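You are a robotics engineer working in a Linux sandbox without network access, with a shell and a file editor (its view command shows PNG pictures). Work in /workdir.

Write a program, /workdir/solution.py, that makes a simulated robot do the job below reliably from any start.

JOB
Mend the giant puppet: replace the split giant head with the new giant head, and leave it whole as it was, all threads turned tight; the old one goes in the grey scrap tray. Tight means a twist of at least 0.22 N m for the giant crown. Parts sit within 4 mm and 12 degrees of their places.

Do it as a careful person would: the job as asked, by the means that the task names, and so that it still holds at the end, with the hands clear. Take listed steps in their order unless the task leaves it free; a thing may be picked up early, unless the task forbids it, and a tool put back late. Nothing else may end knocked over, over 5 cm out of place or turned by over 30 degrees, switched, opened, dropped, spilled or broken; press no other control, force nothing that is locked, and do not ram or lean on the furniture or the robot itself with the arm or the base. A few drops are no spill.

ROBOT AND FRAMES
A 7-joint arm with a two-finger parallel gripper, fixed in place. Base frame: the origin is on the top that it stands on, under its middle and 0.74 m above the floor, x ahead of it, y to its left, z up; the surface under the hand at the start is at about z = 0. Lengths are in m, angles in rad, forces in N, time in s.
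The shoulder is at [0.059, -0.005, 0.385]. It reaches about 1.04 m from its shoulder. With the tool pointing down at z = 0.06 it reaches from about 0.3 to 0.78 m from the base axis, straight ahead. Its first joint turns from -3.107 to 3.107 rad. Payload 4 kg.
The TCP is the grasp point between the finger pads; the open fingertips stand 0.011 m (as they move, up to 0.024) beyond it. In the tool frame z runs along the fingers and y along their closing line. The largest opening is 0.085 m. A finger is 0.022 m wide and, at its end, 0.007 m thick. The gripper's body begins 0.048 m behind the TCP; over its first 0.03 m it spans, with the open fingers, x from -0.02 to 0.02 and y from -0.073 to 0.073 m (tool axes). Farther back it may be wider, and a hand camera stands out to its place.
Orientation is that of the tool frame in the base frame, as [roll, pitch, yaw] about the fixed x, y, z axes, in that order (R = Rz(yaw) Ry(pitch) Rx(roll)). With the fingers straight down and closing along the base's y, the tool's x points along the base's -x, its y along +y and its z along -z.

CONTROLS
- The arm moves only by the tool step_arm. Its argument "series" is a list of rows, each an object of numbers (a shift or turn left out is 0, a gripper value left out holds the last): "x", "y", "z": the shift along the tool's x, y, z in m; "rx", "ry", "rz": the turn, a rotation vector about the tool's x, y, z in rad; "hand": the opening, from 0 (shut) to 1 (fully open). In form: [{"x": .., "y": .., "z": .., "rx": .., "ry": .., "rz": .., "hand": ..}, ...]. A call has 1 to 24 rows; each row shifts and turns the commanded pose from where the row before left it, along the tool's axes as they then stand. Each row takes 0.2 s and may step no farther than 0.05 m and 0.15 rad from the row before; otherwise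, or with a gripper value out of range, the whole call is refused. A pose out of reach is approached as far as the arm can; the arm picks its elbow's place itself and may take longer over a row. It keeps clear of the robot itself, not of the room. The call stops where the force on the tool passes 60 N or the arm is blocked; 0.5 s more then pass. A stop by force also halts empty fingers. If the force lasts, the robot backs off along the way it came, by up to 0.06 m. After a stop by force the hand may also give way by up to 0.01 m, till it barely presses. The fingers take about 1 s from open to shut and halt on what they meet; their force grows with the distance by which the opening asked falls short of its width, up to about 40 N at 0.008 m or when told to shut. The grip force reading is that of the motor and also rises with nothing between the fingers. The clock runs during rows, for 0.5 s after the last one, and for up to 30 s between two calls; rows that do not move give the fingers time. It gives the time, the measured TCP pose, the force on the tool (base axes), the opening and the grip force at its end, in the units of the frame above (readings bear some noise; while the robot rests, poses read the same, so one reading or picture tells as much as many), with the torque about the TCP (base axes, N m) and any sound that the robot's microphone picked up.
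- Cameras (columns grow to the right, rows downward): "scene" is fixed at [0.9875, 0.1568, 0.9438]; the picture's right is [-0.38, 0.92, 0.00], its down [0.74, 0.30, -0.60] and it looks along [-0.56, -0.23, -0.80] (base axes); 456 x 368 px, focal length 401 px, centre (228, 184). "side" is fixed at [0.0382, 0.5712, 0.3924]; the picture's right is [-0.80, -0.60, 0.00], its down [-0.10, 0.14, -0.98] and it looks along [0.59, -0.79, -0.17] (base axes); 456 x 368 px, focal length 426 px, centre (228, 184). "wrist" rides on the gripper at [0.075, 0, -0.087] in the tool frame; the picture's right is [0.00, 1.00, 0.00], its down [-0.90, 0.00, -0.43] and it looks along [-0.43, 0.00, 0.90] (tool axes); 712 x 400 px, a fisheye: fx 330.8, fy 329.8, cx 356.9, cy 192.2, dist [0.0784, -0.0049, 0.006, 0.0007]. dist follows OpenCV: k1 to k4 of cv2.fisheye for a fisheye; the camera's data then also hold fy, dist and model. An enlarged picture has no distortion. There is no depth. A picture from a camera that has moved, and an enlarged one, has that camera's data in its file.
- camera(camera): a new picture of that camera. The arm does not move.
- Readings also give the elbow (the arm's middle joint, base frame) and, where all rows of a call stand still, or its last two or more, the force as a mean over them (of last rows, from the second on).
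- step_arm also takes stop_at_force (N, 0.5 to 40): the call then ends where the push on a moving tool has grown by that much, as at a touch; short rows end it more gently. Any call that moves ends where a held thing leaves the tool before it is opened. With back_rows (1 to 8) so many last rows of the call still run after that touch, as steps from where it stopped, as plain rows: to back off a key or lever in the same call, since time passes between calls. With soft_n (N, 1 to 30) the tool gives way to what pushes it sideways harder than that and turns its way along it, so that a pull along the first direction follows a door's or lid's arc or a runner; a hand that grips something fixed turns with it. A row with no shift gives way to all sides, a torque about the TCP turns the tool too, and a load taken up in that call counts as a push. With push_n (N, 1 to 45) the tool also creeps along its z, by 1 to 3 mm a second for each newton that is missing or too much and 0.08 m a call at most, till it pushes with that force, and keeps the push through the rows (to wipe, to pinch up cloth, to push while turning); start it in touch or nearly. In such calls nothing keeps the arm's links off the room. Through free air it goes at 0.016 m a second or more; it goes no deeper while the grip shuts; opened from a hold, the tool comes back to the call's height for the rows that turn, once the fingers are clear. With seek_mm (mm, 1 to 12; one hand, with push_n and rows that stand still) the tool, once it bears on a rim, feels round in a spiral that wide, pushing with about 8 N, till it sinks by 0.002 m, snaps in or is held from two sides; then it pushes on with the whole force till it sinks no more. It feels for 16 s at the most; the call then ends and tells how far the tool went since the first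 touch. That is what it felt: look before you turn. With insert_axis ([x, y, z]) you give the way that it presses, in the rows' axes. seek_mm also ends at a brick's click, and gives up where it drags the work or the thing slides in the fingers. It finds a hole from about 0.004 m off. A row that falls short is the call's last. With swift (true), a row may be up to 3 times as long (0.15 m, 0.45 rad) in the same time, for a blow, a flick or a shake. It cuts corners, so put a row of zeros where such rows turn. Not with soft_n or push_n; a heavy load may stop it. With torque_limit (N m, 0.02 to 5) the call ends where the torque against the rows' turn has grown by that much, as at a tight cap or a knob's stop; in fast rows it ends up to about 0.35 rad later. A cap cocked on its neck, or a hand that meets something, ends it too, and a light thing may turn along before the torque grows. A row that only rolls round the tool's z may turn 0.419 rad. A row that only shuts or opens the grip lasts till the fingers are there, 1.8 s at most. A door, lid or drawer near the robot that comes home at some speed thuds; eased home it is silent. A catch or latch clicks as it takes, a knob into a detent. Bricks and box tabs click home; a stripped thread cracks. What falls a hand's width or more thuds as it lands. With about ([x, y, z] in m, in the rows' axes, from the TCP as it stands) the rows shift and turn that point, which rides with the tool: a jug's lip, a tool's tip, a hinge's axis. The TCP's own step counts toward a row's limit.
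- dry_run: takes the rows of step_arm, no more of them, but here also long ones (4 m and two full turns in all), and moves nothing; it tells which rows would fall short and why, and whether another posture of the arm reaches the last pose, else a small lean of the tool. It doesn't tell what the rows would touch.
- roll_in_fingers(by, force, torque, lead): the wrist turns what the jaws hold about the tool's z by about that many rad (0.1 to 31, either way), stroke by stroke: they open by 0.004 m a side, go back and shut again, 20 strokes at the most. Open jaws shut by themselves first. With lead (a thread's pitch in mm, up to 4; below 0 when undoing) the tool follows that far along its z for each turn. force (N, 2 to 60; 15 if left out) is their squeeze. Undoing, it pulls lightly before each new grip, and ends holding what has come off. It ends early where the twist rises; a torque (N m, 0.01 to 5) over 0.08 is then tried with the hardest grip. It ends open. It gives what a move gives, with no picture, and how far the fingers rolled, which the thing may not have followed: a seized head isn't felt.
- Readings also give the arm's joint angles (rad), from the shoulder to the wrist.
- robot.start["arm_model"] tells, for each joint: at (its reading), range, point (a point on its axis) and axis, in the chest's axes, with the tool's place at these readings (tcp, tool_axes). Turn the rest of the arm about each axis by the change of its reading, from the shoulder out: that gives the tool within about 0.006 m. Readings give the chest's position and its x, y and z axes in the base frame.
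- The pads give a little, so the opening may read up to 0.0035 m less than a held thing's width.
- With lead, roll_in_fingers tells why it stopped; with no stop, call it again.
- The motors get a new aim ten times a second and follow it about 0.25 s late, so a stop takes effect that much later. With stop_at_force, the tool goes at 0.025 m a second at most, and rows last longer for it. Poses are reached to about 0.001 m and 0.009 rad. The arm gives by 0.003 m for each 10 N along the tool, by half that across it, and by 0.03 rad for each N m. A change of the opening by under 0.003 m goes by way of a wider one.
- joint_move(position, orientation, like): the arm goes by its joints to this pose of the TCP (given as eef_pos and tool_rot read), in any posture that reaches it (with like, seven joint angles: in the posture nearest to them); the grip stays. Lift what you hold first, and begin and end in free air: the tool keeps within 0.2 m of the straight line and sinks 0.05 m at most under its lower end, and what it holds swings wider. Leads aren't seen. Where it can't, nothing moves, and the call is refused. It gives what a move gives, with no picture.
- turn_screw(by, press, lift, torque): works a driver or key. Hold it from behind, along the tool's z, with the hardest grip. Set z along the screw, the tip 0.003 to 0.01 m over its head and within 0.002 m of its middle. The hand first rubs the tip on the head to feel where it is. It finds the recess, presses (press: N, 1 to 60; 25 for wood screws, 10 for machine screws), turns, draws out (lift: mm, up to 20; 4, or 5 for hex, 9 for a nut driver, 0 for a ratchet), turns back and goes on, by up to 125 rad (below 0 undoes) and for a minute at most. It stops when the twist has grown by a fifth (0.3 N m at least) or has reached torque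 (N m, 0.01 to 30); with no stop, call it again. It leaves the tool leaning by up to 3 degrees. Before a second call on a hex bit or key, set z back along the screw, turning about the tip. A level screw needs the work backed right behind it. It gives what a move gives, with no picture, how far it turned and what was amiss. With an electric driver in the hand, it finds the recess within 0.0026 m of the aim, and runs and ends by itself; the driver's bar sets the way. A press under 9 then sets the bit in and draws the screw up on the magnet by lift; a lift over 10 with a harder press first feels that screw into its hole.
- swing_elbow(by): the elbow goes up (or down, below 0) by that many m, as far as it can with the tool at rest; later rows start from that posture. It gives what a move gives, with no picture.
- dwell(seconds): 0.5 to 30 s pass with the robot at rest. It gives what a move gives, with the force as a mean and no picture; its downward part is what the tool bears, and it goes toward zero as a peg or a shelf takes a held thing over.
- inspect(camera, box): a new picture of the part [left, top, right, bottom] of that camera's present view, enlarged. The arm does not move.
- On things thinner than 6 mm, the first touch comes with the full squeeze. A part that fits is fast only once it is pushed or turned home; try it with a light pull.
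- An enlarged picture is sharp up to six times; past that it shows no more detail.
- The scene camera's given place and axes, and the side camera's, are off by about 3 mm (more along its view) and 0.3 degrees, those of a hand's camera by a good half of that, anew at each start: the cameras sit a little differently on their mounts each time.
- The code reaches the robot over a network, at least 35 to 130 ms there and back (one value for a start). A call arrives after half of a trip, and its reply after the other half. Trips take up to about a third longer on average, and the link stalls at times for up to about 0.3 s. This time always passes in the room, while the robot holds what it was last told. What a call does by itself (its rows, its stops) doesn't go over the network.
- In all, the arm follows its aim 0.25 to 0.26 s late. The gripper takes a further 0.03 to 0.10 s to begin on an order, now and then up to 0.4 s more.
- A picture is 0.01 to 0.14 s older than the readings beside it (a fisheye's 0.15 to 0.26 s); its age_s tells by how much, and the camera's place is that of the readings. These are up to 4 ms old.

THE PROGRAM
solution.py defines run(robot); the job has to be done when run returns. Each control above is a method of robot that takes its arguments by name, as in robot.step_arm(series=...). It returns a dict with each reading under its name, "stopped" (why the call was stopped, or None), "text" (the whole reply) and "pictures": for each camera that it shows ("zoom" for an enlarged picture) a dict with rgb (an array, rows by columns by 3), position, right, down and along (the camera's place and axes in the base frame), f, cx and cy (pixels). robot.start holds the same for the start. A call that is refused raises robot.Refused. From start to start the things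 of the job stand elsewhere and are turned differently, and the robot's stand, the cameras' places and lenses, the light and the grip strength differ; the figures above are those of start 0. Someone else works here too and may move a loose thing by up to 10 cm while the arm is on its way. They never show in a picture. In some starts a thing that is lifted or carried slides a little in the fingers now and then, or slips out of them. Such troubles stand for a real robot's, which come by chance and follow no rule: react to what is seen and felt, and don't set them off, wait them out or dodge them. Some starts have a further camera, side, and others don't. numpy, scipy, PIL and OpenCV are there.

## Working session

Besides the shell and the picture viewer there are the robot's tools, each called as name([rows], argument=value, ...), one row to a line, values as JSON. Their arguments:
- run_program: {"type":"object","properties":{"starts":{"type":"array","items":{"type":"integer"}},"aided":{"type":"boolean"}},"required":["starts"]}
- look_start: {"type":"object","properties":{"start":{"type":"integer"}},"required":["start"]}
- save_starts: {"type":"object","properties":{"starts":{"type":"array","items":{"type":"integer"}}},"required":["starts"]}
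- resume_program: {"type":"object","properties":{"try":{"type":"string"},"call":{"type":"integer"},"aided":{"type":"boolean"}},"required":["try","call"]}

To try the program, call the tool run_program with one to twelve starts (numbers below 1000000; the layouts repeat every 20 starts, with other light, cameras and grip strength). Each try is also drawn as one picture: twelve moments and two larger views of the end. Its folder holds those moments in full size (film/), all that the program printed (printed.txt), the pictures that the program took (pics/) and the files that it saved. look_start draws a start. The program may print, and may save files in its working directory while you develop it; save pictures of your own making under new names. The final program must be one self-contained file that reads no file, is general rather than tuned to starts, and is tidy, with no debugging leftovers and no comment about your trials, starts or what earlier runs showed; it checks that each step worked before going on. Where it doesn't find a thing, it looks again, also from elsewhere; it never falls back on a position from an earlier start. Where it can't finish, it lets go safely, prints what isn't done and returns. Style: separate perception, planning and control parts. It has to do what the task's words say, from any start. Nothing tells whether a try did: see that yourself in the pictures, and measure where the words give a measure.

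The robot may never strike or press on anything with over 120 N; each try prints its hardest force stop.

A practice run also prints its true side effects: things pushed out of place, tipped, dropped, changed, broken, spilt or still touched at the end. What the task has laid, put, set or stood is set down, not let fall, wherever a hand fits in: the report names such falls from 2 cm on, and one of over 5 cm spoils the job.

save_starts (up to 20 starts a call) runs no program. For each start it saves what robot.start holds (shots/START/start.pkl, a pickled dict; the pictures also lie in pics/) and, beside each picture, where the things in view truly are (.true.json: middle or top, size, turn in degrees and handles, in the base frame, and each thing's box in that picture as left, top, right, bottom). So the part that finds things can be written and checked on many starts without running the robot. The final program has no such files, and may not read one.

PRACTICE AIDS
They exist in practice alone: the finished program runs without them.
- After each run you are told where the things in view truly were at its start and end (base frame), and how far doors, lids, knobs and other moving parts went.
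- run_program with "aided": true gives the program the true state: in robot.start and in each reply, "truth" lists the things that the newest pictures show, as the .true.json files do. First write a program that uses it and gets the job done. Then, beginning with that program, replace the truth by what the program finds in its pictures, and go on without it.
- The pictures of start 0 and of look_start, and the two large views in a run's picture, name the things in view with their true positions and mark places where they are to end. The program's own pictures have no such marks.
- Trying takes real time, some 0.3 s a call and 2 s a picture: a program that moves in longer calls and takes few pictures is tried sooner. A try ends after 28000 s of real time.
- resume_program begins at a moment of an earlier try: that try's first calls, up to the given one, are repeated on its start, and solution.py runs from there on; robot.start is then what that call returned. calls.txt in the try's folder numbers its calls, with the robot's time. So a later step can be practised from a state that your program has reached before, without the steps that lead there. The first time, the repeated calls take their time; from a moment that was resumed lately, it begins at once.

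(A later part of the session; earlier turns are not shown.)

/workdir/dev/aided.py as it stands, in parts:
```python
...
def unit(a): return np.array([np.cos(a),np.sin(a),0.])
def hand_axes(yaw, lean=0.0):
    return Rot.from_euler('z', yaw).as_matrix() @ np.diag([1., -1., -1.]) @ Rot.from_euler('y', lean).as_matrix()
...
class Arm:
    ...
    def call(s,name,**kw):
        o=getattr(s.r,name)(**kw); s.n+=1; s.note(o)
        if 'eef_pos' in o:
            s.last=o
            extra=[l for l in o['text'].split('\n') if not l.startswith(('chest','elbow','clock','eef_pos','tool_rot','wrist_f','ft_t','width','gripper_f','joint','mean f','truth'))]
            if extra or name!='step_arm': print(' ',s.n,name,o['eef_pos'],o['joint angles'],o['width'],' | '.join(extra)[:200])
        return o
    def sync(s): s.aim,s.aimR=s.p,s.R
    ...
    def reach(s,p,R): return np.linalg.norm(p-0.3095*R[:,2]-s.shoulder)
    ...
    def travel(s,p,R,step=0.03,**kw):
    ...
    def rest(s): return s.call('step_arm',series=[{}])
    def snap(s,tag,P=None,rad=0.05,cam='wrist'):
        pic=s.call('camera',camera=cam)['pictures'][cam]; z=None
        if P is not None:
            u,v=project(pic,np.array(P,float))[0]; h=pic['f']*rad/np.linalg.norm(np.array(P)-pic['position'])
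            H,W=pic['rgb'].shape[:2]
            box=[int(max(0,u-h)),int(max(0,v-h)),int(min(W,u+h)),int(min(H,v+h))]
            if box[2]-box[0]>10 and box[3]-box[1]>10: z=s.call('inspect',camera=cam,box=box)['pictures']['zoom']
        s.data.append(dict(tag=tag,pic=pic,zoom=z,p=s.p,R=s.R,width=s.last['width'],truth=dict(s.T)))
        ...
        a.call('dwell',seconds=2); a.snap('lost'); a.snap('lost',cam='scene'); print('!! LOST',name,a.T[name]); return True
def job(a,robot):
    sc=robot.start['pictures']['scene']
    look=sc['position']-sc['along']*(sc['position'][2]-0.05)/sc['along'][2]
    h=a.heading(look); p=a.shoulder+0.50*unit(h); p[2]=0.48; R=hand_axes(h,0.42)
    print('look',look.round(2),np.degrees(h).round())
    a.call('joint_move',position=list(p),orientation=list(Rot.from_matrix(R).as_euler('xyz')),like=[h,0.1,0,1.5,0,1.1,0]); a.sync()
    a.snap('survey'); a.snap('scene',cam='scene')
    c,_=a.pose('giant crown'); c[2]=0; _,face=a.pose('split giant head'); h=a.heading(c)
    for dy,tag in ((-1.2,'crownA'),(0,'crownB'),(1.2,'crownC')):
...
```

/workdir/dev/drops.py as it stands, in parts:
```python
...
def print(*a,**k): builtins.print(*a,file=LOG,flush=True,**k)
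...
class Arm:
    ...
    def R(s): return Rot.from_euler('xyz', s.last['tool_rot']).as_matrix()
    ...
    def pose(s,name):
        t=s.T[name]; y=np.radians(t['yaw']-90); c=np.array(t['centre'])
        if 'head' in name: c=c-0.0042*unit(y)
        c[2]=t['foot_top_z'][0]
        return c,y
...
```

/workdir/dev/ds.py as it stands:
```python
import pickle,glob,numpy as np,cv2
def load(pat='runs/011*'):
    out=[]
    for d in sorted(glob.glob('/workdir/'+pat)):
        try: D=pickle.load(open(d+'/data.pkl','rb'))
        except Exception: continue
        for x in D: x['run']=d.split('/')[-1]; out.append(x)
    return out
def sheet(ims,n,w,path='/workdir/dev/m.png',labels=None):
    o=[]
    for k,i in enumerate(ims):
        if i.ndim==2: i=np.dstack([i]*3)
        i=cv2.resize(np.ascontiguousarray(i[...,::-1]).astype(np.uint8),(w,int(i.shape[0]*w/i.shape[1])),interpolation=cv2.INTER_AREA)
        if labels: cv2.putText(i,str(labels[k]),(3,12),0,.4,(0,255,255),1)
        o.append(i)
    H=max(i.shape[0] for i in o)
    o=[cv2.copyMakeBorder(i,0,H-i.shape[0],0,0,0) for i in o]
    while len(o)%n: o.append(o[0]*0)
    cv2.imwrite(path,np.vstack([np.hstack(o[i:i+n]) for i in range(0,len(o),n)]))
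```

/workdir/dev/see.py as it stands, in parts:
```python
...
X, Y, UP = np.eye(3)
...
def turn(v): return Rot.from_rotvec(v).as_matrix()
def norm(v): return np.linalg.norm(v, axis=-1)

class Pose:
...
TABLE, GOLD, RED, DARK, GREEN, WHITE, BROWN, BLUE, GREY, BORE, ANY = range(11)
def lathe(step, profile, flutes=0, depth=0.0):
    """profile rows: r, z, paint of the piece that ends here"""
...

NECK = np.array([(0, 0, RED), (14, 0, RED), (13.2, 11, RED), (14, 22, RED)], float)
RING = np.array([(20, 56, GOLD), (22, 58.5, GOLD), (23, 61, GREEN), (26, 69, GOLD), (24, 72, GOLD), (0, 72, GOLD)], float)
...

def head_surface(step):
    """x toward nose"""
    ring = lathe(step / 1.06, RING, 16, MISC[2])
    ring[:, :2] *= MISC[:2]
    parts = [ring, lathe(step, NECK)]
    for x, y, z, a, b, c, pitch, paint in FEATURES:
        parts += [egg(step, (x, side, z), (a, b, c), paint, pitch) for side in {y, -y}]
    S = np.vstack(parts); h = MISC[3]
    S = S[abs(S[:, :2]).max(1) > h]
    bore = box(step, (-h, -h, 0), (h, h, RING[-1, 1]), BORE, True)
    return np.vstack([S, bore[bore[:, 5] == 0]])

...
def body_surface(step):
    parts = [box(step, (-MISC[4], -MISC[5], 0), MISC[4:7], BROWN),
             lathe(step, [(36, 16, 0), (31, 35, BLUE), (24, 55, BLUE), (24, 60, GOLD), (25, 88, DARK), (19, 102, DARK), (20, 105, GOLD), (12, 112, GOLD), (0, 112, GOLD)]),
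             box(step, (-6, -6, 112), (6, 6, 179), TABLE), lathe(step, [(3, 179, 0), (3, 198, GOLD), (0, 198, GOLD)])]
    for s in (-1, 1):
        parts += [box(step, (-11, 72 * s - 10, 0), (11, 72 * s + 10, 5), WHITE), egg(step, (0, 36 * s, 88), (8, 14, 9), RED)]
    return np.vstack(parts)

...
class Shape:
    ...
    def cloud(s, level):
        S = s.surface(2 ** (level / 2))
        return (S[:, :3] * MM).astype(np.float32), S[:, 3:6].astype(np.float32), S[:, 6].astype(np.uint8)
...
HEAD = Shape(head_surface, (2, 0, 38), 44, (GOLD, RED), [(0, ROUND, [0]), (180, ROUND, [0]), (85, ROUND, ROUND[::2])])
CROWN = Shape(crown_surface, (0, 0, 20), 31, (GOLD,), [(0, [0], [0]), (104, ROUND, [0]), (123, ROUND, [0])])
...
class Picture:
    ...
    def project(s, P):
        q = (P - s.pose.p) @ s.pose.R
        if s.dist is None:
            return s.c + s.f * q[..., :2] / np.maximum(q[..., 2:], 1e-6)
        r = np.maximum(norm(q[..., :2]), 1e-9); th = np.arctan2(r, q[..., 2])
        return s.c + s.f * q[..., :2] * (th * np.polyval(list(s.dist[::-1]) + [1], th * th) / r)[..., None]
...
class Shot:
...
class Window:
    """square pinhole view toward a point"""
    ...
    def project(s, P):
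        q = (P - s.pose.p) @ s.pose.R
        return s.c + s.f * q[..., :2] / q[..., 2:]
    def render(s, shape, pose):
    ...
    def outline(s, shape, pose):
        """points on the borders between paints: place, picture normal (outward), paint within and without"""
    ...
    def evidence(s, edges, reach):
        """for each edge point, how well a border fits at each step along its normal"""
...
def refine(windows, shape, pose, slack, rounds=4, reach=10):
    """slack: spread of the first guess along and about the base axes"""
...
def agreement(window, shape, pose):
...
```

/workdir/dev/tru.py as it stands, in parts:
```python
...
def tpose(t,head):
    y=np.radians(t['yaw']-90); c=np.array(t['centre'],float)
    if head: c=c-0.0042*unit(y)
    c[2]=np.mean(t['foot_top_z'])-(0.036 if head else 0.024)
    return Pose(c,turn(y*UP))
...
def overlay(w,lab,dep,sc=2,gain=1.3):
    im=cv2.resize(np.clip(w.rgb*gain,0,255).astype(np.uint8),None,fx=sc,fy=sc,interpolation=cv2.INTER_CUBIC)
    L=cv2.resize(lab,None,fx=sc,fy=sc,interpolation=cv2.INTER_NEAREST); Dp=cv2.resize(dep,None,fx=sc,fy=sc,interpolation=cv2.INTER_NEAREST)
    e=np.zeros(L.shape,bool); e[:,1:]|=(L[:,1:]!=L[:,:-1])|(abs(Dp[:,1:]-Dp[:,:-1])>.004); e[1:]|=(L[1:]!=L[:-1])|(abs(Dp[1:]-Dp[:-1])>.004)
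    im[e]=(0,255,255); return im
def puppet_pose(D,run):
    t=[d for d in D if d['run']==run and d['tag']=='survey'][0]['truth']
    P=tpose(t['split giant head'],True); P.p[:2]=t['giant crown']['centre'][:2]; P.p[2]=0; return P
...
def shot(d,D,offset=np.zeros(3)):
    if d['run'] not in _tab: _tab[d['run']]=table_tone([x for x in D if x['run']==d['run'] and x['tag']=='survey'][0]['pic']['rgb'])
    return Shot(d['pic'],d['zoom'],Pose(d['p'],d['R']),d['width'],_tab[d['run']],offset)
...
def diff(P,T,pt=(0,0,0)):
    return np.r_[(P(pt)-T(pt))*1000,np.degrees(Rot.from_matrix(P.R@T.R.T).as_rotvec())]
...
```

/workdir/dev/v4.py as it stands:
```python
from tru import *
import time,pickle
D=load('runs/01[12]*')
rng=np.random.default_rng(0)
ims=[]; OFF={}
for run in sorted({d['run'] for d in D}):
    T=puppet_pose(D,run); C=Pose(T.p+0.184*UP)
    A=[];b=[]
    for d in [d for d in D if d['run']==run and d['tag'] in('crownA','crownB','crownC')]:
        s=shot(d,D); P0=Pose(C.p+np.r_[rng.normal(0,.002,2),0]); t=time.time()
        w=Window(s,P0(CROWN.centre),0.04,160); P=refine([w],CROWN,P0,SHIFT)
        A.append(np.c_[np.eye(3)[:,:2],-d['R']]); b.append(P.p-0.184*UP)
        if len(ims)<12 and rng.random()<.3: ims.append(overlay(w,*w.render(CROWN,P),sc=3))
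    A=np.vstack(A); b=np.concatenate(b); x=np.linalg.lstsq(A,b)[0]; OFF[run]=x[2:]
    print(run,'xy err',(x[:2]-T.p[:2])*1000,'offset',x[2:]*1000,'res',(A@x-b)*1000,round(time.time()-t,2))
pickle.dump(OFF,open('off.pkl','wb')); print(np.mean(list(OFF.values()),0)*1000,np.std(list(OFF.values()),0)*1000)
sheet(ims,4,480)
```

View /workdir/dev/m.png

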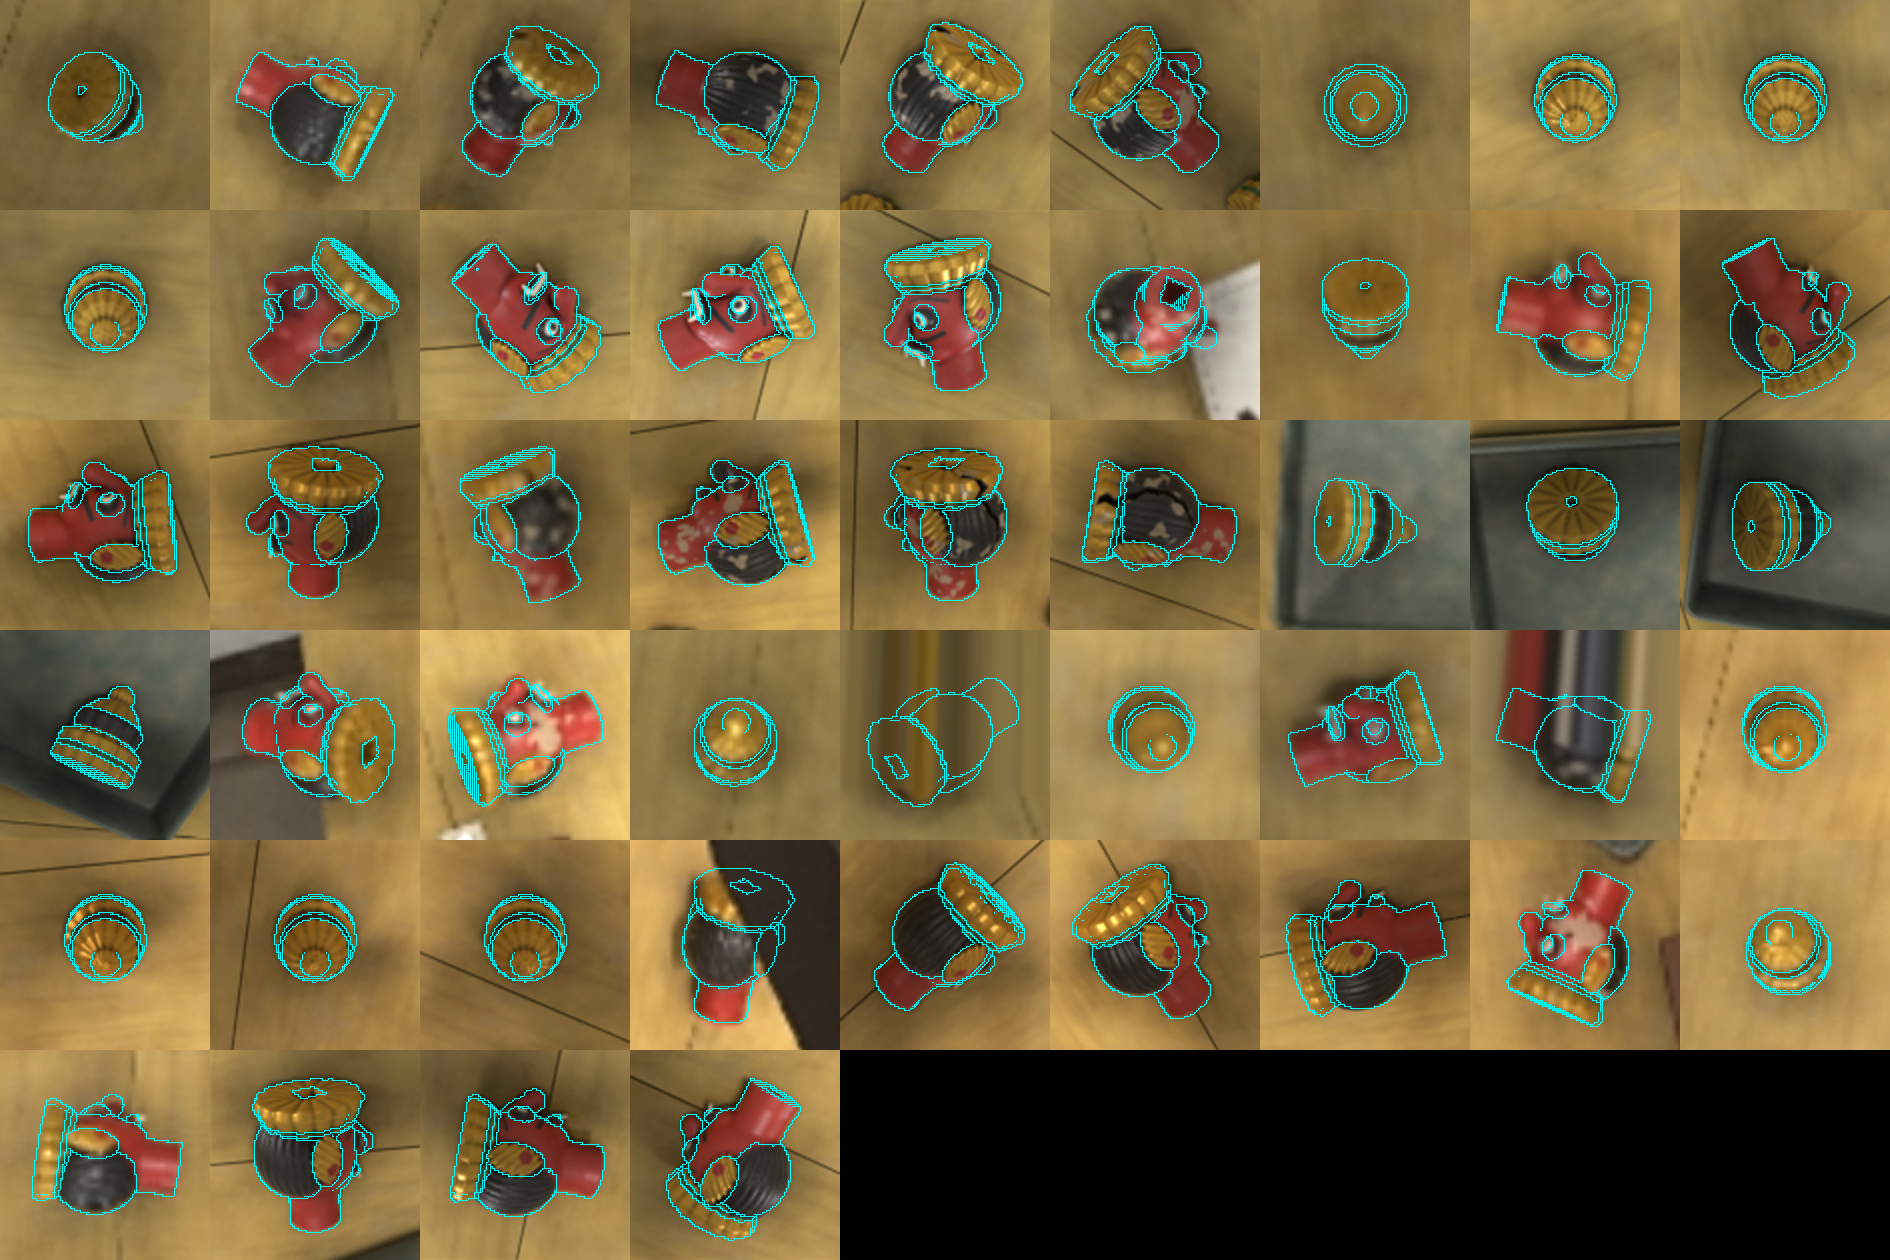

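```bash
cd /workdir/dev; cat > ba.py <<'E'
from tru import *
import see,time,pickle,sys,copy
from scipy.spatial import cKDTree
from multiprocessing import Pool
cv2.setNumThreads(1)
D=load('runs/01[12]*'); LY=pickle.load(open('lying.pkl','rb'))
rng=np.random.default_rng(0)
obs=[]; poses=[]; key2=dict()
def add(d,sh,P,sig,key=None,cam=None):
    if key is None or key not in key2:
        key2[key]=len(poses); poses.append([P,P,np.array(sig,float),sh])
    obs.append(dict(d=d,sh=sh,pi=key2[key],cam=cam or d['run']))
UPR=[.0004]*3+[.005,.005,.008]
for d in D:
    tag=d['tag']; T=d['truth']; run=d['run']
    if d['zoom'] is None: continue
    if tag in('crownA','crownC'): add(d,'CROWN',Pose(puppet_pose(D,run).p+0.184*UP),[.0003,.0003,.0002,1e-4,1e-4,1e-4],(run,'c'))
    elif tag in('crown_home','crown_held','crown_table','crown_near','crown_held2'):
        if T['giant crown']['tilt']<1 and (d['width']>.035): add(d,'CROWN',tpose(T['giant crown'],0),UPR[:5]+[1e-4])
    elif tag in('new_near','new_grip','new_held'):
        if T['new giant head']['tilt']<1 and (d['width']>.035): add(d,'HEAD',tpose(T['new giant head'],1),UPR)
    elif tag=='puppet': add(d,'PUPPET',puppet_pose(D,run),[.0003,.0003,.0001,1e-4,1e-4,.005])
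    elif tag.startswith('show'):
        n=tag[5:]; add(d,'HEAD' if 'head' in n else 'CROWN',tpose(T[n],'head' in n),[.002]*3+[.05]*3,cam='side')
    elif tag.startswith('drop_near') and 'split' not in tag:
        add(d,'HEAD' if 'head' in tag else 'CROWN',LY[run,tag,tuple(d['p'])],[.003]*3+[.1]*3,(run,tag))
cams={c:np.zeros(6) for c in {o['cam'] for o in obs}}; ci={c:i for i,c in enumerate(sorted(cams))}
PAR=[]
def par(tab,idx,h,sd,shapes): PAR.append((tab,idx,h,sd,shapes,getattr(see,tab)[idx]))
for i in range(1,4): par('NECK',(i,0),.4,1,['HEAD'])
for i in range(5):
    par('RING',(i,0),.4,1,['HEAD'])
    if i<4: par('RING',(i,1),.4,1,['HEAD'])
par('MISC',(1,),.015,.03,['HEAD']); par('MISC',(2,),.02,.03,['HEAD']); par('MISC',(3,),.3,.5,['HEAD'])
for i in (4,5,6): par('MISC',(i,),1,2,['PUPPET'])
for i,f in enumerate(see.FEATURES):
    for j in range(6):
        if (j==1 and f[1]==0) or (i in(5,6,9) and j>2): continue
        par('FEATURES',(i,j),.5,1.2,['HEAD'])
for i in range(2,14):
    par('CROWN_PROFILE',(i,0),.3,.8,['CROWN'])
    if i>2: par('CROWN_PROFILE',(i,1),.4,.8,['CROWN'])
try:
    st=pickle.load(open('ba.pkl','rb'))
    for k,v in st['tabs'].items(): getattr(see,k)[:]=v
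    cams=st['cams']
    for p,q in zip(poses,st['poses']): p[0]=q
except FileNotFoundError: pass
def moved(pic,x):
    pic=dict(pic); R=np.column_stack([pic['right'],pic['down'],pic['along']])
    pic['position']=pic['position']+R@x[:3]; R=R@turn(x[3:]); pic['right'],pic['down'],pic['along']=R.T; return pic
def window(o):
    d=dict(o['d']); x=cams[o['cam']]; d['pic']=moved(d['pic'],x); d['zoom']=moved(d['zoom'],x); sh=getattr(see,o['sh'])
    s=shot(d,D) if o['cam']!='side' else Shot(d['pic'],d['zoom'],None,0,shot(d,D).table+np.float32([.03,-.08,.2]))
    r={'CROWN':.04,'HEAD':.052,'PUPPET':.13}[o['sh']]
    w=Window(s,poses[o['pi']][0](sh.centre),r,int(2*r/.000501) if r<.1 else 250); w.camR=s.wide.pose.R
    return w
def jac(k):
    tab,idx,h,sd,shapes,v0=PAR[k]; A=getattr(see,tab); v=A[idx]; out={}
    for sg in (1,-1):
        A[idx]=v+sg*h; Shape.cloud.cache_clear()
        for n,o in enumerate(obs):
            if o['sh'] not in shapes: continue
            w=o['w']; e=w.outline(getattr(see,o['sh']),poses[o['pi']][0]); e0=o['e']
            f=lambda e: np.c_[w.project(e[:,:3]),e[:,3:5]*2,e[:,5:7]*50]
            a,b=f(e0),f(e); dist,j=cKDTree(b).query(a)
            out[n]=out.get(n,0)+np.where(dist<4,((b[j]-a)[:,:2]*e0[:,3:5]).sum(1),0)*sg/(2*h)
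    A[idx]=v; return out
for it in range(int(sys.argv[1])):
    t0=time.time(); Shape.cloud.cache_clear()
    for o in obs:
        w=o['w']=window(o); sh=getattr(see,o['sh']); P=poses[o['pi']][0]
        e=o['e']=w.outline(sh,P); o['t'],o['S']=w.evidence(e,8)
        q=(e[:,:3]-w.pose.p)@w.pose.R; n=e[:,3:5]
        pull=(np.c_[n,-(n*q[:,:2]).sum(1)/q[:,2]]*w.f/q[:,2:])@w.pose.R.T
        o['Jp']=np.c_[pull,np.cross(e[:,:3]-P(sh.centre),pull)]
        o['Jc']=-np.c_[pull@w.camR,np.cross(e[:,:3]-w.pose.p,pull)@w.camR]
    fit=it>0 or sys.argv[2]=='1'
    if fit:
        with Pool(2) as p: JS=p.map(jac,range(len(PAR)),1)
    nS=len(PAR); N=nS+6*len(cams)+6*len(poses); x=np.zeros(N)
    for n,o in enumerate(obs):
        ks=[k for k in range(nS) if fit and n in JS[k]]
        o['J']=np.column_stack([JS[k][n] for k in ks]+[o['Jc'],o['Jp']]); o['ix']=np.r_[ks,nS+6*ci[o['cam']]+np.arange(6),nS+6*len(cams)+6*o['pi']+np.arange(6)].astype(int)
    sd=np.r_[[p[3] for p in PAR],np.concatenate([[.002]*3+[.004]*3 if c=='side' else [.001,.001,.0016]+[.0025]*3 for c in sorted(cams)]),np.concatenate([p[2] for p in poses])]
    cur=np.r_[[getattr(see,p[0])[p[1]]-p[5] for p in PAR],np.concatenate([cams[c] for c in sorted(cams)]),np.concatenate([np.r_[p[0](getattr(see,p[3]).centre)-p[1](getattr(see,p[3]).centre),Rot.from_matrix(p[0].R@p[1].R.T).as_rotvec()] for p in poses])]
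    for sigma in np.geomspace(3.5 if not fit else 2.2,1.0,12):
        H=np.diag(1/sd**2); g=-cur/sd**2; tot={}
        for o in obs:
            near=o['S']*np.exp(-.5*((o['t']-(o['J']@x[o['ix']])[:,None])/sigma)**2); m=near.sum(1)+1e-9; wt=m/(m+.3)/(sigma**2+4)/4
            H[np.ix_(o['ix'],o['ix'])]+=o['J'].T@(o['J']*wt[:,None]); g[o['ix']]+=o['J'].T@(wt*(near@o['t'])/m); tot.setdefault(o['sh'],[]).append(np.mean(m/(m+.3)))
        x=np.linalg.solve(H,g)
    for k,p in enumerate(PAR): getattr(see,p[0])[p[1]]+=x[k]
    for c in cams: cams[c]=cams[c]+x[nS+6*ci[c]:][:6]
    for i,p in enumerate(poses):
        y=x[nS+6*len(cams)+6*i:][:6]; c=p[0](getattr(see,p[3]).centre); R=turn(y[3:]); p[0]=Pose(c+y[:3]+R@(p[0].p-c),R@p[0].R)
    C=np.array([v for k,v in cams.items() if k!='side'])*1000
    print(it,round(time.time()-t0),{k:round(np.mean(v),3) for k,v in tot.items()},'cam mean',C.mean(0),'sd',C.std(0),'max step',abs(x[:nS]).max(),flush=True)
    pickle.dump(dict(tabs={k:getattr(see,k) for k in('NECK','RING','MISC','FEATURES','CROWN_PROFILE')},cams=cams,poses=[p[0] for p in poses]),open('ba.pkl','wb'))
np.set_printoptions(precision=2)
for k in('NECK','RING','MISC','FEATURES','CROWN_PROFILE'): print(k); print(getattr(see,k))
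E
rm -f ba.pkl; OMP_NUM_THREADS=1 OPENBLAS_NUM_THREADS=1 python ba.py 5 0
```

```text
0 26 {'PUPPET': np.float64(0.735), 'CROWN': np.float64(0.705), 'HEAD': np.float64(0.632)} cam mean [ 0.3  0.1 -1.9 -0.5 -0.1 -0.6] sd [0.7 1.  2.2 1.8 1.3 0.6] max step 0.0
1 209 {'PUPPET': np.float64(0.738), 'CROWN': np.float64(0.736), 'HEAD': np.float64(0.741)} cam mean [ 0.3  0.2 -1.3 -0.3 -0.2 -0.6] sd [0.8 1.1 2.5 1.8 1.3 0.6] max step 1.9365851793882383
2 203 {'PUPPET': np.float64(0.744), 'CROWN': np.float64(0.742), 'HEAD': np.float64(0.758)} cam mean [ 0.3  0.2 -1.3 -0.5 -0.2 -0.7] sd [0.8 1.1 2.5 1.8 1.3 0.7] max step 0.9027618134116185
Still running in the background as job /tmp/bash_jobs.1000/6d969880855d (pid 2630).
```

```bash
cat /tmp/bash_jobs.1000/6d969880855d/stdout /tmp/bash_jobs.1000/6d969880855d/stderr
```

```text
0 26 {'PUPPET': np.float64(0.735), 'CROWN': np.float64(0.705), 'HEAD': np.float64(0.632)} cam mean [ 0.3  0.1 -1.9 -0.5 -0.1 -0.6] sd [0.7 1.  2.2 1.8 1.3 0.6] max step 0.0
1 209 {'PUPPET': np.float64(0.738), 'CROWN': np.float64(0.736), 'HEAD': np.float64(0.741)} cam mean [ 0.3  0.2 -1.3 -0.3 -0.2 -0.6] sd [0.8 1.1 2.5 1.8 1.3 0.6] max step 1.9365851793882383
2 203 {'PUPPET': np.float64(0.744), 'CROWN': np.float64(0.742), 'HEAD': np.float64(0.758)} cam mean [ 0.3  0.2 -1.3 -0.5 -0.2 -0.7] sd [0.8 1.1 2.5 1.8 1.3 0.7] max step 0.9027618134116185
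3 220 {'PUPPET': np.float64(0.746), 'CROWN': np.float64(0.744), 'HEAD': np.float64(0.758)} cam mean [ 0.3  0.3 -1.3 -0.5 -0.2 -0.7] sd [0.8 1.1 2.5 1.8 1.3 0.7] max step 0.6891753294902326
4 208 {'PUPPET': np.float64(0.747), 'CROWN': np.float64(0.744), 'HEAD': np.float64(0.756)} cam mean [ 0.3  0.3 -1.2 -0.5 -0.2 -0.6] sd [0.8 1.1 2.5 1.8 1.3 0.7] max step 0.4786137592971684
NECK
[[ 0.    0.    2.  ]
 [13.65  0.    2.  ]
 [12.89 11.    2.  ]
 [13.36 22.    2.  ]]
RING
[[20.33 57.51  1.  ]
 [23.24 60.14  1.  ]
 [22.97 61.92  4.  ]
 [25.8  68.26  1.  ]
 [24.41 72.    1.  ]
 [ 0.   72.    1.  ]]
MISC
[ 1.05  0.95  0.05  6.   51.6  61.54 19.06]
FEATURES
[[ 0.14  0.   43.06 24.07 21.   27.48  0.    2.  ]
 [ 8.84  0.   27.49 14.22 13.47 11.15  0.    2.  ]
 [-7.21  0.   44.23 22.07 21.39 24.29  0.    3.  ]
 [26.55  0.   44.16 11.51  4.93  4.41 52.    2.  ]
 [31.92  0.   37.82  5.54  5.56  5.75  0.    2.  ]
 [21.49  0.   27.31  3.5  10.    3.5   0.    3.  ]
 [24.83  0.   26.99  2.    9.    1.8   0.    5.  ]
 [-3.33 22.   46.85  7.28  3.32 12.23  0.    1.  ]
 [17.99  9.18 45.15  5.69  6.2   5.74  0.    3.  ]
 [21.53  9.8  45.16  3.    4.2   4.    0.    5.  ]]
CROWN_PROFILE
[[ 3.    8.    9.  ]
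 [ 3.    0.    9.  ]
 [20.43  0.    1.  ]
 [21.07  5.3   1.  ]
 [20.87  8.35  4.  ]
 [21.75 12.87  1.  ]
 [17.85 15.91  1.  ]
 [17.61 18.05  1.  ]
 [18.48 24.17  3.  ]
 [16.48 28.1   3.  ]
 [10.55 35.32  1.  ]
 [ 6.05 39.03  1.  ]
 [ 6.58 43.24  1.  ]
 [ 2.97 47.3   1.  ]
 [ 0.   48.    1.  ]]
```

```bash
cd /workdir/dev; python - <<'E'
s=open('see.py').read()
a=s.index('NECK = np'); b=s.index('def head_surface')
s=s[:a]+'''NECK = np.array([(0, 0, RED), (13.6, 0, RED), (12.9, 11, RED), (13.4, 22, RED)], float)
RING = np.array([(20.3, 57.5, GOLD), (23.1, 60, GOLD), (23.1, 61.9, GREEN), (25.8, 68.3, GOLD), (24.4, 72, GOLD), (0, 72, GOLD)], float)
MISC = np.array([1.055, 0.95, 0.05, 6.0, 51.6, 61.5, 19], float)
FEATURES = np.array([
    (0.1, 0, 43.1, 24.1, 21, 27.5, 0, RED), (8.8, 0, 27.5, 14.2, 13.5, 11.2, 0, RED), (-7.2, 0, 44.2, 22.1, 21.4, 24.3, 0, DARK),
    (26.5, 0, 44.2, 11.5, 4.9, 4.4, 52, RED), (31.9, 0, 37.8, 5.5, 5.6, 5.7, 0, RED),
    (21.5, 0, 27.3, 3.5, 10, 3.5, 0, DARK), (24.8, 0, 27, 2, 9, 1.8, 0, WHITE),
    (-3.3, 22, 46.8, 7.3, 3.3, 12.2, 0, GOLD), (18, 9.2, 45.2, 5.7, 6.2, 5.7, 0, DARK), (21.5, 9.8, 45.2, 3, 4.2, 4, 0, WHITE)], float)
CROWN_PROFILE = np.array([(3, 8, BORE), (3, 0, BORE), (20.5, 0, GOLD), (21, 5.3, GOLD), (21, 8.3, GREEN), (21.7, 12.9, GOLD), (17.8, 15.9, GOLD), (17.6, 18, GOLD), (18.5, 24.2, DARK), (16.5, 28.1, DARK),
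                        (10.5, 35.3, GOLD), (6, 39, GOLD), (6.6, 43.2, GOLD), (3, 47.3, GOLD), (0, 48, GOLD)], float)

'''+s[b:]
s=s.replace("lathe(step, [(36, 16, 0)","lathe(step, [(37, 19, 0)")
open('see.py','w').write(s)
E
python v4.py | tail -21 | cut -c1-80; cat > v7.py <<'E'
from tru import *
import time,pickle,sys
D=load('runs/01[12]*'); OFF=pickle.load(open('off.pkl','rb'))
rng=np.random.default_rng(1)
ims=[]; lab=[]
for tag in sys.argv[1:]:
    E=[]
    for d in [d for d in D if d['tag']==tag and d['width']>.035]:
        name='giant crown' if 'crown' in tag else 'new giant head' if 'new' in tag else 'split giant head'; sh=HEAD if 'head' in name else CROWN
        T=tpose(d['truth'][name],sh is HEAD); s=shot(d,D,OFF[d['run']])
        R=turn(rng.normal(0,.06,3)); c=T(sh.centre); P=Pose(c+rng.normal(0,.002,3)+R@(T.p-c),R@T.R); t=time.time()
        sl=[.005]*3+[.12]*3
        w=Window(s,P(sh.centre),sh.radius*1.3,104); P=refine([w],sh,P,sl,3,8)
        w=Window(s,P(sh.centre),sh.radius*1.2,int(sh.radius*2.4/.000501)); P=refine([w],sh,P,sl,3,5)
        H=turn(np.arctan2(d['R'][1,0],d['R'][0,0])*UP); e=diff(P,T); e=np.r_[e[:3]@H,e[3:]@H]
        tilt=d['truth'][name]['tilt']
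        if tilt<1: E.append(e)
        if tilt>0 or abs(e[:2]).max()>1.2 or abs(e[3:5]).max()>2: print(tag,d['run'],tilt,e,np.array(agreement(w,sh,P))*10,round(time.time()-t,1)); ims.append(overlay(w,*w.render(sh,P),gain=1.6)); lab.append(d['run']+tag)
    print('==',tag,len(E),'mean',np.mean(E,0),'sd',np.std(E,0))
if ims: sheet(ims[:20],5,384,labels=lab)
E
python v7.py crown_home crown_held crown_held2 crown_near new_near new_grip new_held new_home old_top old_held
```

```text
011_start1 xy err [-0.4 -0.8] offset [ 0.4  0.8 -4.2] res [ 0.2  0.1 -0.5 -0.2 -
011_start10 xy err [ 0.1 -0.4] offset [-0.6  0.3 -0.3] res [ 0.  -0.  -0.7 -0.1 
011_start12 xy err [ 0.3 -0.6] offset [0.6 0.6 0.8] res [-0.1 -0.1 -0.1  0.   0.
011_start15 xy err [-0.3 -0.4] offset [ 0.8 -0.  -5.4] res [ 0.   0.  -0.5  0.  
011_start16 xy err [0.1 0. ] offset [-0.   0.2 -2.4] res [ 0.   0.  -0.4 -0.  -0
011_start17 xy err [-0.7 -0.2] offset [0.2 1.2 0.9] res [ 0.1  0.  -1.1 -0.  -0.
011_start2 xy err [-0.1 -0.7] offset [-0.9 -0.4  1.1] res [ 0.1 -0.  -0.3 -0.2 -
011_start3 xy err [-0.5 -0.5] offset [ 0.   1.  -5.6] res [ 0.1  0.  -0.3 -0.1 -
011_start4 xy err [ 0.2 -0.1] offset [ 2.2 -0.3  0.1] res [ 0.  -0.  -0.4 -0.1  
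011_start6 xy err [0.2 0.2] offset [ 0.1 -0.7 -4.8] res [ 0.1 -0.  -0.  -0.1 -0.
011_start7 xy err [-0.4  0. ] offset [-0.7  1.5  0.5] res [ 0.1  0.  -0.  -0.2 -
011_start8 xy err [-0.5 -0.6] offset [-1.  -0.8 -0.2] res [ 0.1  0.  -0.7 -0.1 -
012_start0 xy err [-0.3  0.1] offset [-2.2  1.2  2.2] res [ 0.  -0.  -0.2 -0.1  
012_start11 xy err [0.1 0.3] offset [-0.9  0.4 -1.3] res [-0.  -0.1  0.4 -0.1  0
012_start13 xy err [ 0.5 -0.2] offset [ 3.2  0.9 -4. ] res [ 0.   0.1 -0.4  0.  
012_start14 xy err [ 0.1 -0.2] offset [ 0.1 -0.5 -0.2] res [ 0.1 -0.1 -0.2 -0.1 
012_start18 xy err [ 0.5 -0.2] offset [ 0.1 -0.8 -1.1] res [ 0.   0.  -0.4  0.  
012_start19 xy err [-0.2  0.2] offset [1.2 2.6 0.1] res [ 0.  -0.  -0.3 -0.1  0.
012_start24 xy err [ 0.1 -0.4] offset [ 0.6 -0.3 -0.7] res [ 0.1  0.1 -1.  -0.  
012_start9 xy err [ 0.  -0.5] offset [ 1.   1.2 -1.8] res [ 0.1  0.1 -0.2 -0.  -
[ 0.2  0.4 -1.3] [1.1 0.9 2.3]
== crown_home 20 mean [ 0.1  0.1  0.6  0.1  0.1 -0.9] sd [0.4 0.4 0.5 0.2 0.3 2.4]
crown_held 011_start10 1 [-0.   0.  -0.9  1.  -1.  -1.5] [7.7 4.  9.7] 0.2
crown_held 011_start16 1 [-0.3  0.3 -0.8  0.9 -1.4  0.3] [8.4 3.7 9.7] 0.2
crown_held 011_start17 1 [-0.2 -0.4 -1.1  0.4 -1.  -7. ] [8.  3.4 9.6] 0.2
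crown_held 011_start4 1 [-0.4  0.1  0.1  0.4  0.5 -0.9] [8.4 4.4 9.7] 0.2
crown_held 011_start7 0 [-1.3  0.4  0.4  0.1  0.  -5.9] [8.5 3.7 9.7] 0.2
crown_held 011_start8 1 [-0.9  0.2 -1.1  0.8  0.  -5.3] [7.3 3.3 9.8] 0.2
crown_held 012_start11 1 [ 0.4 -0.4  0.2 -0.1 -0.6  8. ] [8.3 3.6 9.6] 0.2
crown_held 012_start18 1 [-0.3  0.2 -0.9  0.8 -0.7 -3.7] [8.5 3.8 9.7] 0.2
crown_held 012_start19 2 [ 1.   0.3  1.   0.2 -1.3 -0.1] [8.2 3.6 9.6] 0.2
== crown_held 12 mean [-0.5  0.1 -0.6  0.4 -0.6 -3.8] sd [0.6 0.3 1.  0.3 0.3 4.3]
crown_held2 011_start10 1 [-0.6  0.1 -0.5 -0.  -0.2 -0.2] [7.7 2.3 9.7] 0.2
crown_held2 011_start6 1 [-0.8 -0.1 -0.5 -0.6  0.3 -3.4] [8.2 3.1 9.6] 0.1
== crown_held2 7 mean [-0.3 -0.3 -0.6 -0.  -0.2 -4.1] sd [0.4 0.4 0.4 0.3 0.3 2.7]
== crown_near 11 mean [ 0.1 -0.2 -0.1 -0.  -0.1  0.1] sd [0.4 0.3 0.4 0.2 0.3 2.4]
new_near 011_start10 1 [-1.   0.2 -0.6 -1.1 -2.7 -0.1] [ 8.5  6.5 10. ] 0.6
new_near 011_start12 0 [-2.6  0.1 -1.1  0.2  1.4 -0.2] [ 9.   8.4 10. ] 0.4
new_near 011_start15 0 [-1.8  0.4 -1.4  0.2  1.3  0.2] [ 9.2  8.9 10. ] 0.3
new_near 011_start3 0 [-2.2  0.2 -1.3  0.1  1.1  0.3] [ 9.2  8.4 10. ] 0.3
== new_near 11 mean [-0.6 -0.2 -0.8  0.1  0.6 -0.1] sd [1.1 0.3 0.4 0.2 0.4 0.2]
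== new_grip 11 mean [-0.2 -0.  -0.5 -0.   0.3 -0. ] sd [0.5 0.3 0.3 0.2 0.3 0.3]
new_held 011_start10 1 [-0.7 -0.9 -0.5 -0.3  0.5 -0. ] [8.2 5.8 9.6] 0.5
new_held 011_start2 1 [ 0.8  0.2  0.4  0.3 -0.5  0.2] [8.4 6.1 9.3] 0.5
== new_held 8 mean [ 0.  -0.  -0.2  0.   0.2 -0.1] sd [0.5 0.5 0.3 0.2 0.3 0.3]
== new_home 10 mean [ 0.1 -0.1 -0.4 -0.1  0.1 -0.1] sd [0.4 0.3 0.4 0.2 0.2 0.4]
== old_top 11 mean [-0.4 -0.3 -0.9 -0.4  0.5 -0.3] sd [0.5 0.3 0.3 0.2 0.1 0.1]
old_held 011_start12 0 [-1.2 -0.2 -0.2  0.1  0.4 -0.2] [8.2 4.1 9.4] 0.4
== old_held 11 mean [-0.7 -0.3 -0.2 -0.2  0.5 -0.4] sd [0.3 0.5 0.4 0.2 0.2 0.2]
```

View /workdir/dev/m.png

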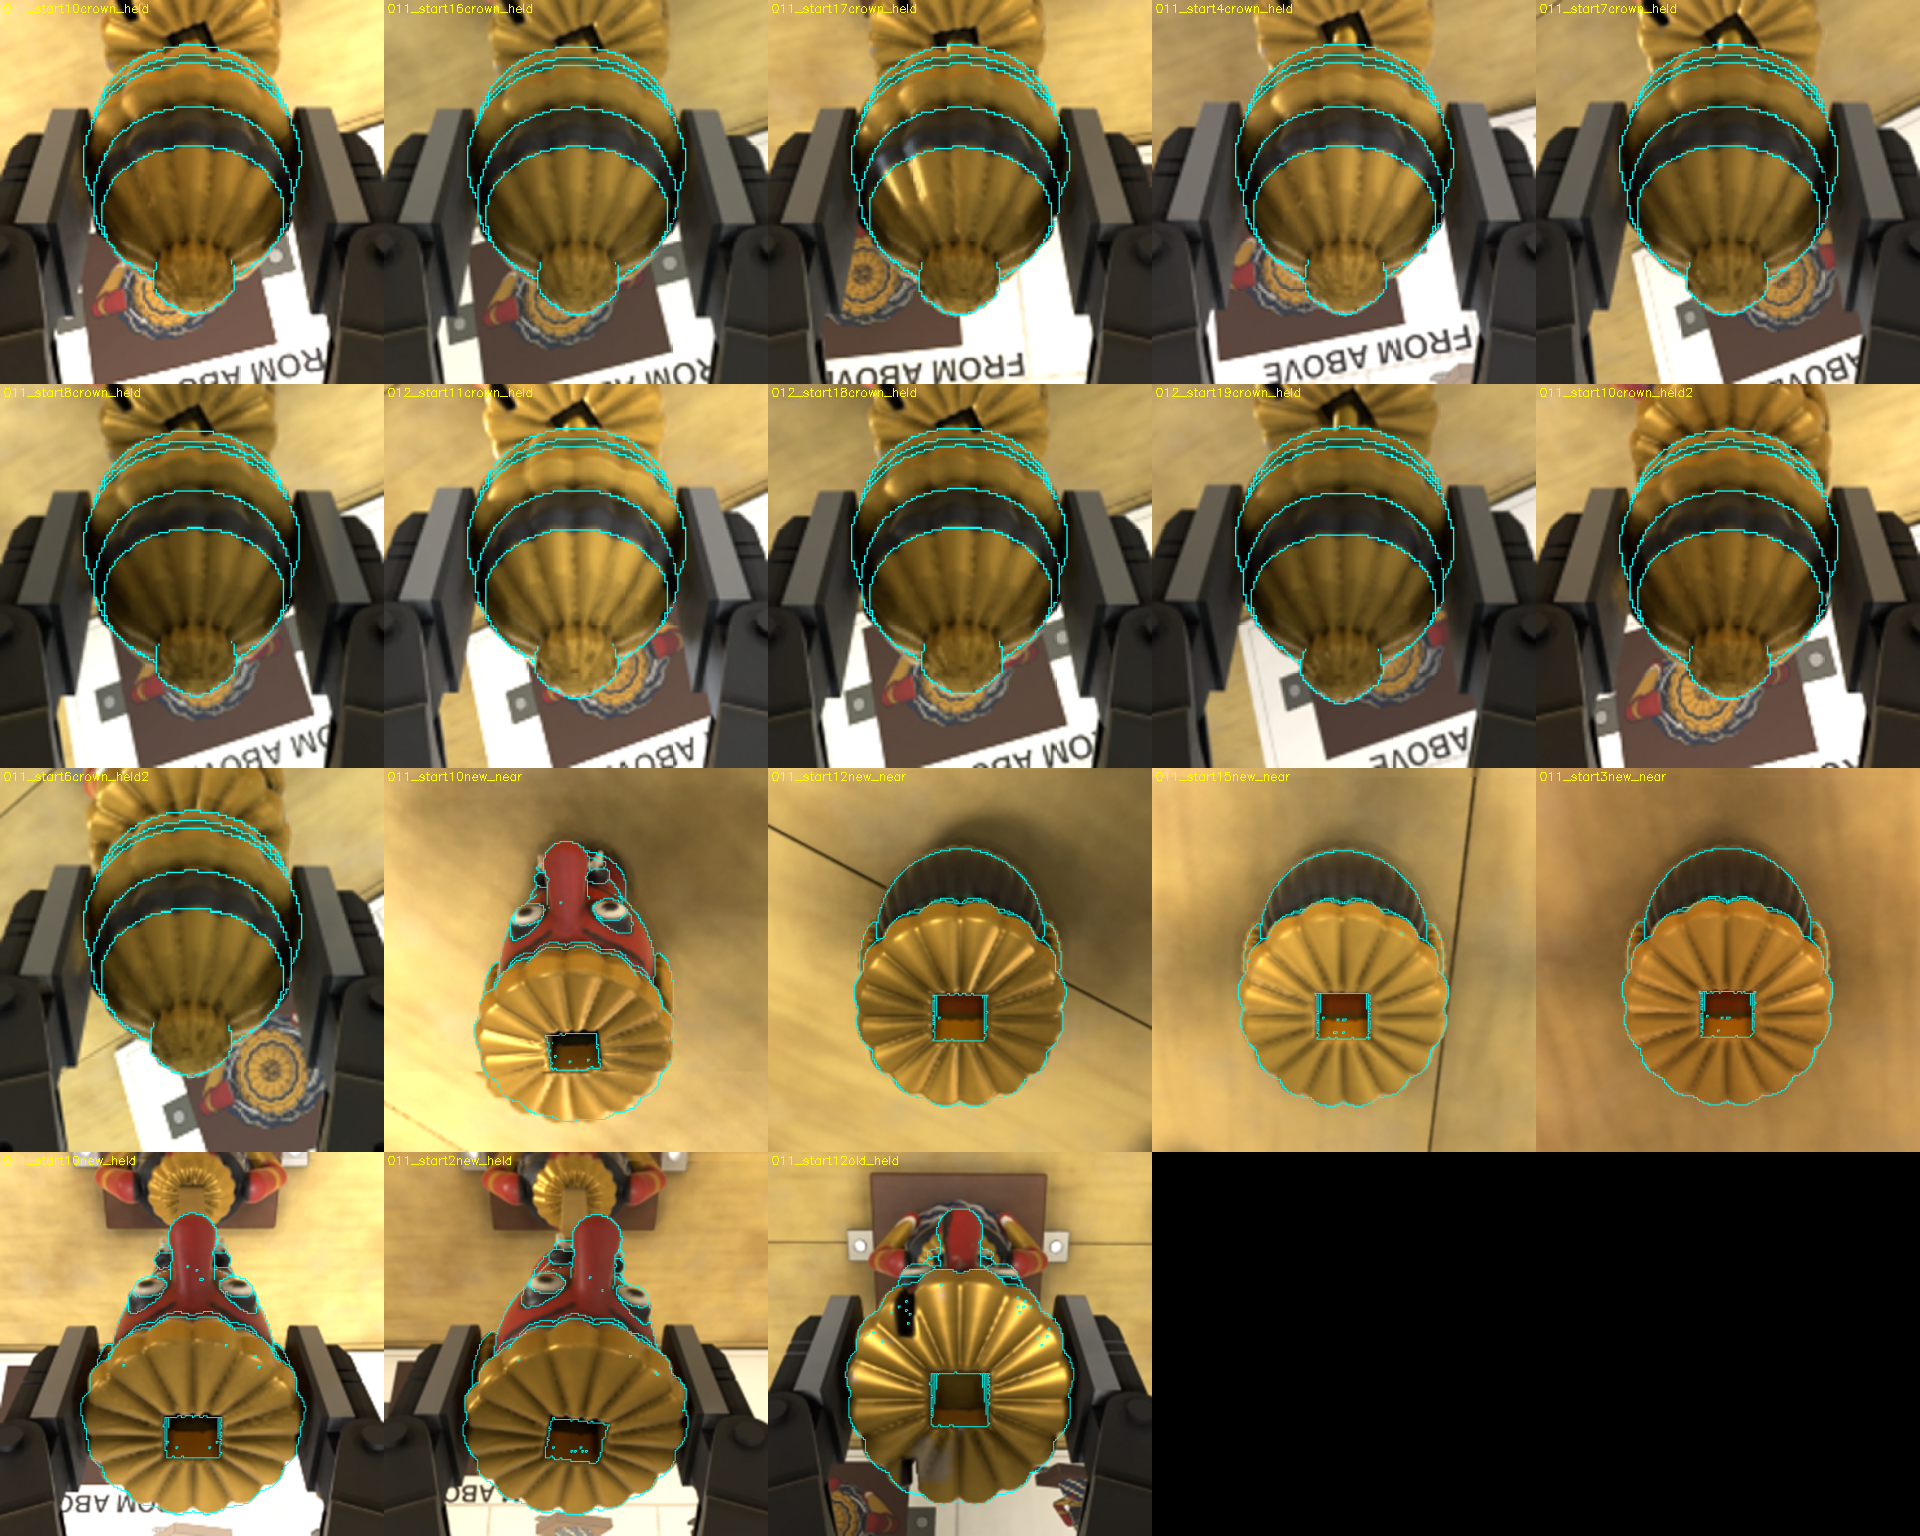

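```bash
cd /workdir; python - <<'E'
s=open('dev/aided.py').read()
s=s[:s.index('def job(a,robot):')]+'''
def rows_for(p0,R0,poses):
    rows=[]
    for p,R in poses:
        rows.append(dict(zip(['x','y','z','rx','ry','rz'],map(float,list(R0.T@(p-p0))+list(Rot.from_matrix(R0.T@R).as_rotvec()))))); p0,R0=p,R
    return rows
def job(a,robot):
    h=0.3; p=a.shoulder+0.45*unit(h); p[2]=0.45; R=hand_axes(h,0.0)
    a.call('joint_move',position=list(p),orientation=list(Rot.from_matrix(R).as_euler('xyz')),like=[h,0.1,0,1.5,0,1.1,0]); a.sync()
    print(robot.start['arm_model']); print(robot.start.keys())
    o=robot.dry_run(series=rows_for(a.p,a.R,[(p-0.1*UP,R),(p-0.2*UP,hand_axes(h+1))])); print(o)
    o=robot.dry_run(series=rows_for(a.p,a.R,[(p-0.1*UP,R),(p+0.5*unit(h),R),(p,R)])); print(o)
    o=robot.dry_run(series=rows_for(a.p,a.R,[(p,hand_axes(h+2)),(p,hand_axes(h+4)),(p-0.3*unit(h)-0.3*UP,hand_axes(h+4))])); print(o)
    q=np.array([0.33,0.2,0.27])
    for y in (0.64,0.64-1.57):
        a.travel(q,hand_axes(y)); a.rest(); a.snap('hand',q+0.12*UP,0.22,cam='side')
    for r in (0.35,0.5,0.62):
      for dy in (0,0.8,1.6,2.2):
        for lean in (-0.6,1.05):
            a.travel(p,R); a.rest()
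            q=a.shoulder+r*unit(h); q[2]=0.2; G=hand_axes(h+dy,lean)
            d=robot.dry_run(series=rows_for(a.p,a.R,[(q,hand_axes(h+dy)),(q,G)]))
            o=a.travel(q,G); o=a.rest()
            print('CASE',r,dy,lean,'reach %.2f'%a.reach(q,G),'err',np.round(np.linalg.norm(a.p-q),3),np.round(Rot.from_matrix(a.R.T@G).magnitude(),2),o['joint angles'],o['elbow'],'|',d['text'][:150].replace('\\n',' '))
            if np.linalg.norm(a.p-q)>0.02 or Rot.from_matrix(a.R.T@G).magnitude()>.1:
                a.call('joint_move',position=list(p),orientation=list(Rot.from_matrix(R).as_euler('xyz')),like=[h,0.1,0,1.5,0,1.1,0]); a.sync()
'''
open('solution.py','w').write(s)
E
```

```text
(no output)
```

run_program(starts=[0], aided=true)

```text
start 0: the program crashed; ended at 260 s after 139 calls; force stops 0; side effects: none; picture: runs/013_start0/film.png
truly, at the start (base frame, m): new giant head middle [0.43, 0.019, 0.036], turned -143.0 degrees; giant crown middle [0.493, -0.147, 0.208], turned 171.0 degrees; split giant head middle [0.494, -0.143, 0.148], turned 171.0 degrees; grey scrap tray top [0.744, -0.198, 0.004], turned 171.0 degrees
truly, at the end (base frame, m): new giant head middle [0.43, 0.019, 0.036], turned -143.0 degrees; giant crown middle [0.493, -0.147, 0.208], turned 171.0 degrees; split giant head middle [0.494, -0.143, 0.148], turned 171.0 degrees; grey scrap tray top [0.744, -0.198, 0.004], turned 171.0 degrees; blue paint tin middle [0.347, 0.202, 0.025], turned 175.0 degrees; grey scrap tray middle [0.744, -0.198, 0.018], turned 171.0 degrees
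Traceback (most recent call last):
  File "solution.py", line 106, in run
    try: job(a,robot)
         ~~~^^^^^^^^^
  File "solution.py", line 135, in job
    o=a.travel(q,G); o=a.rest()
  File "solution.py", line 78, in travel
    return s.follow(poses,**kw)
           ~~~~~~~~^^^^^^^^^^^^
  File "solution.py", line 53, in follow
    o=s.call('step_arm',series=rows,**kw)
  File "solution.py", line 36, in call
    o=getattr(s.r,name)(**kw); s.n+=1; s.note(o)
Refused: row 1 steps farther than a row can; nothing moved
```

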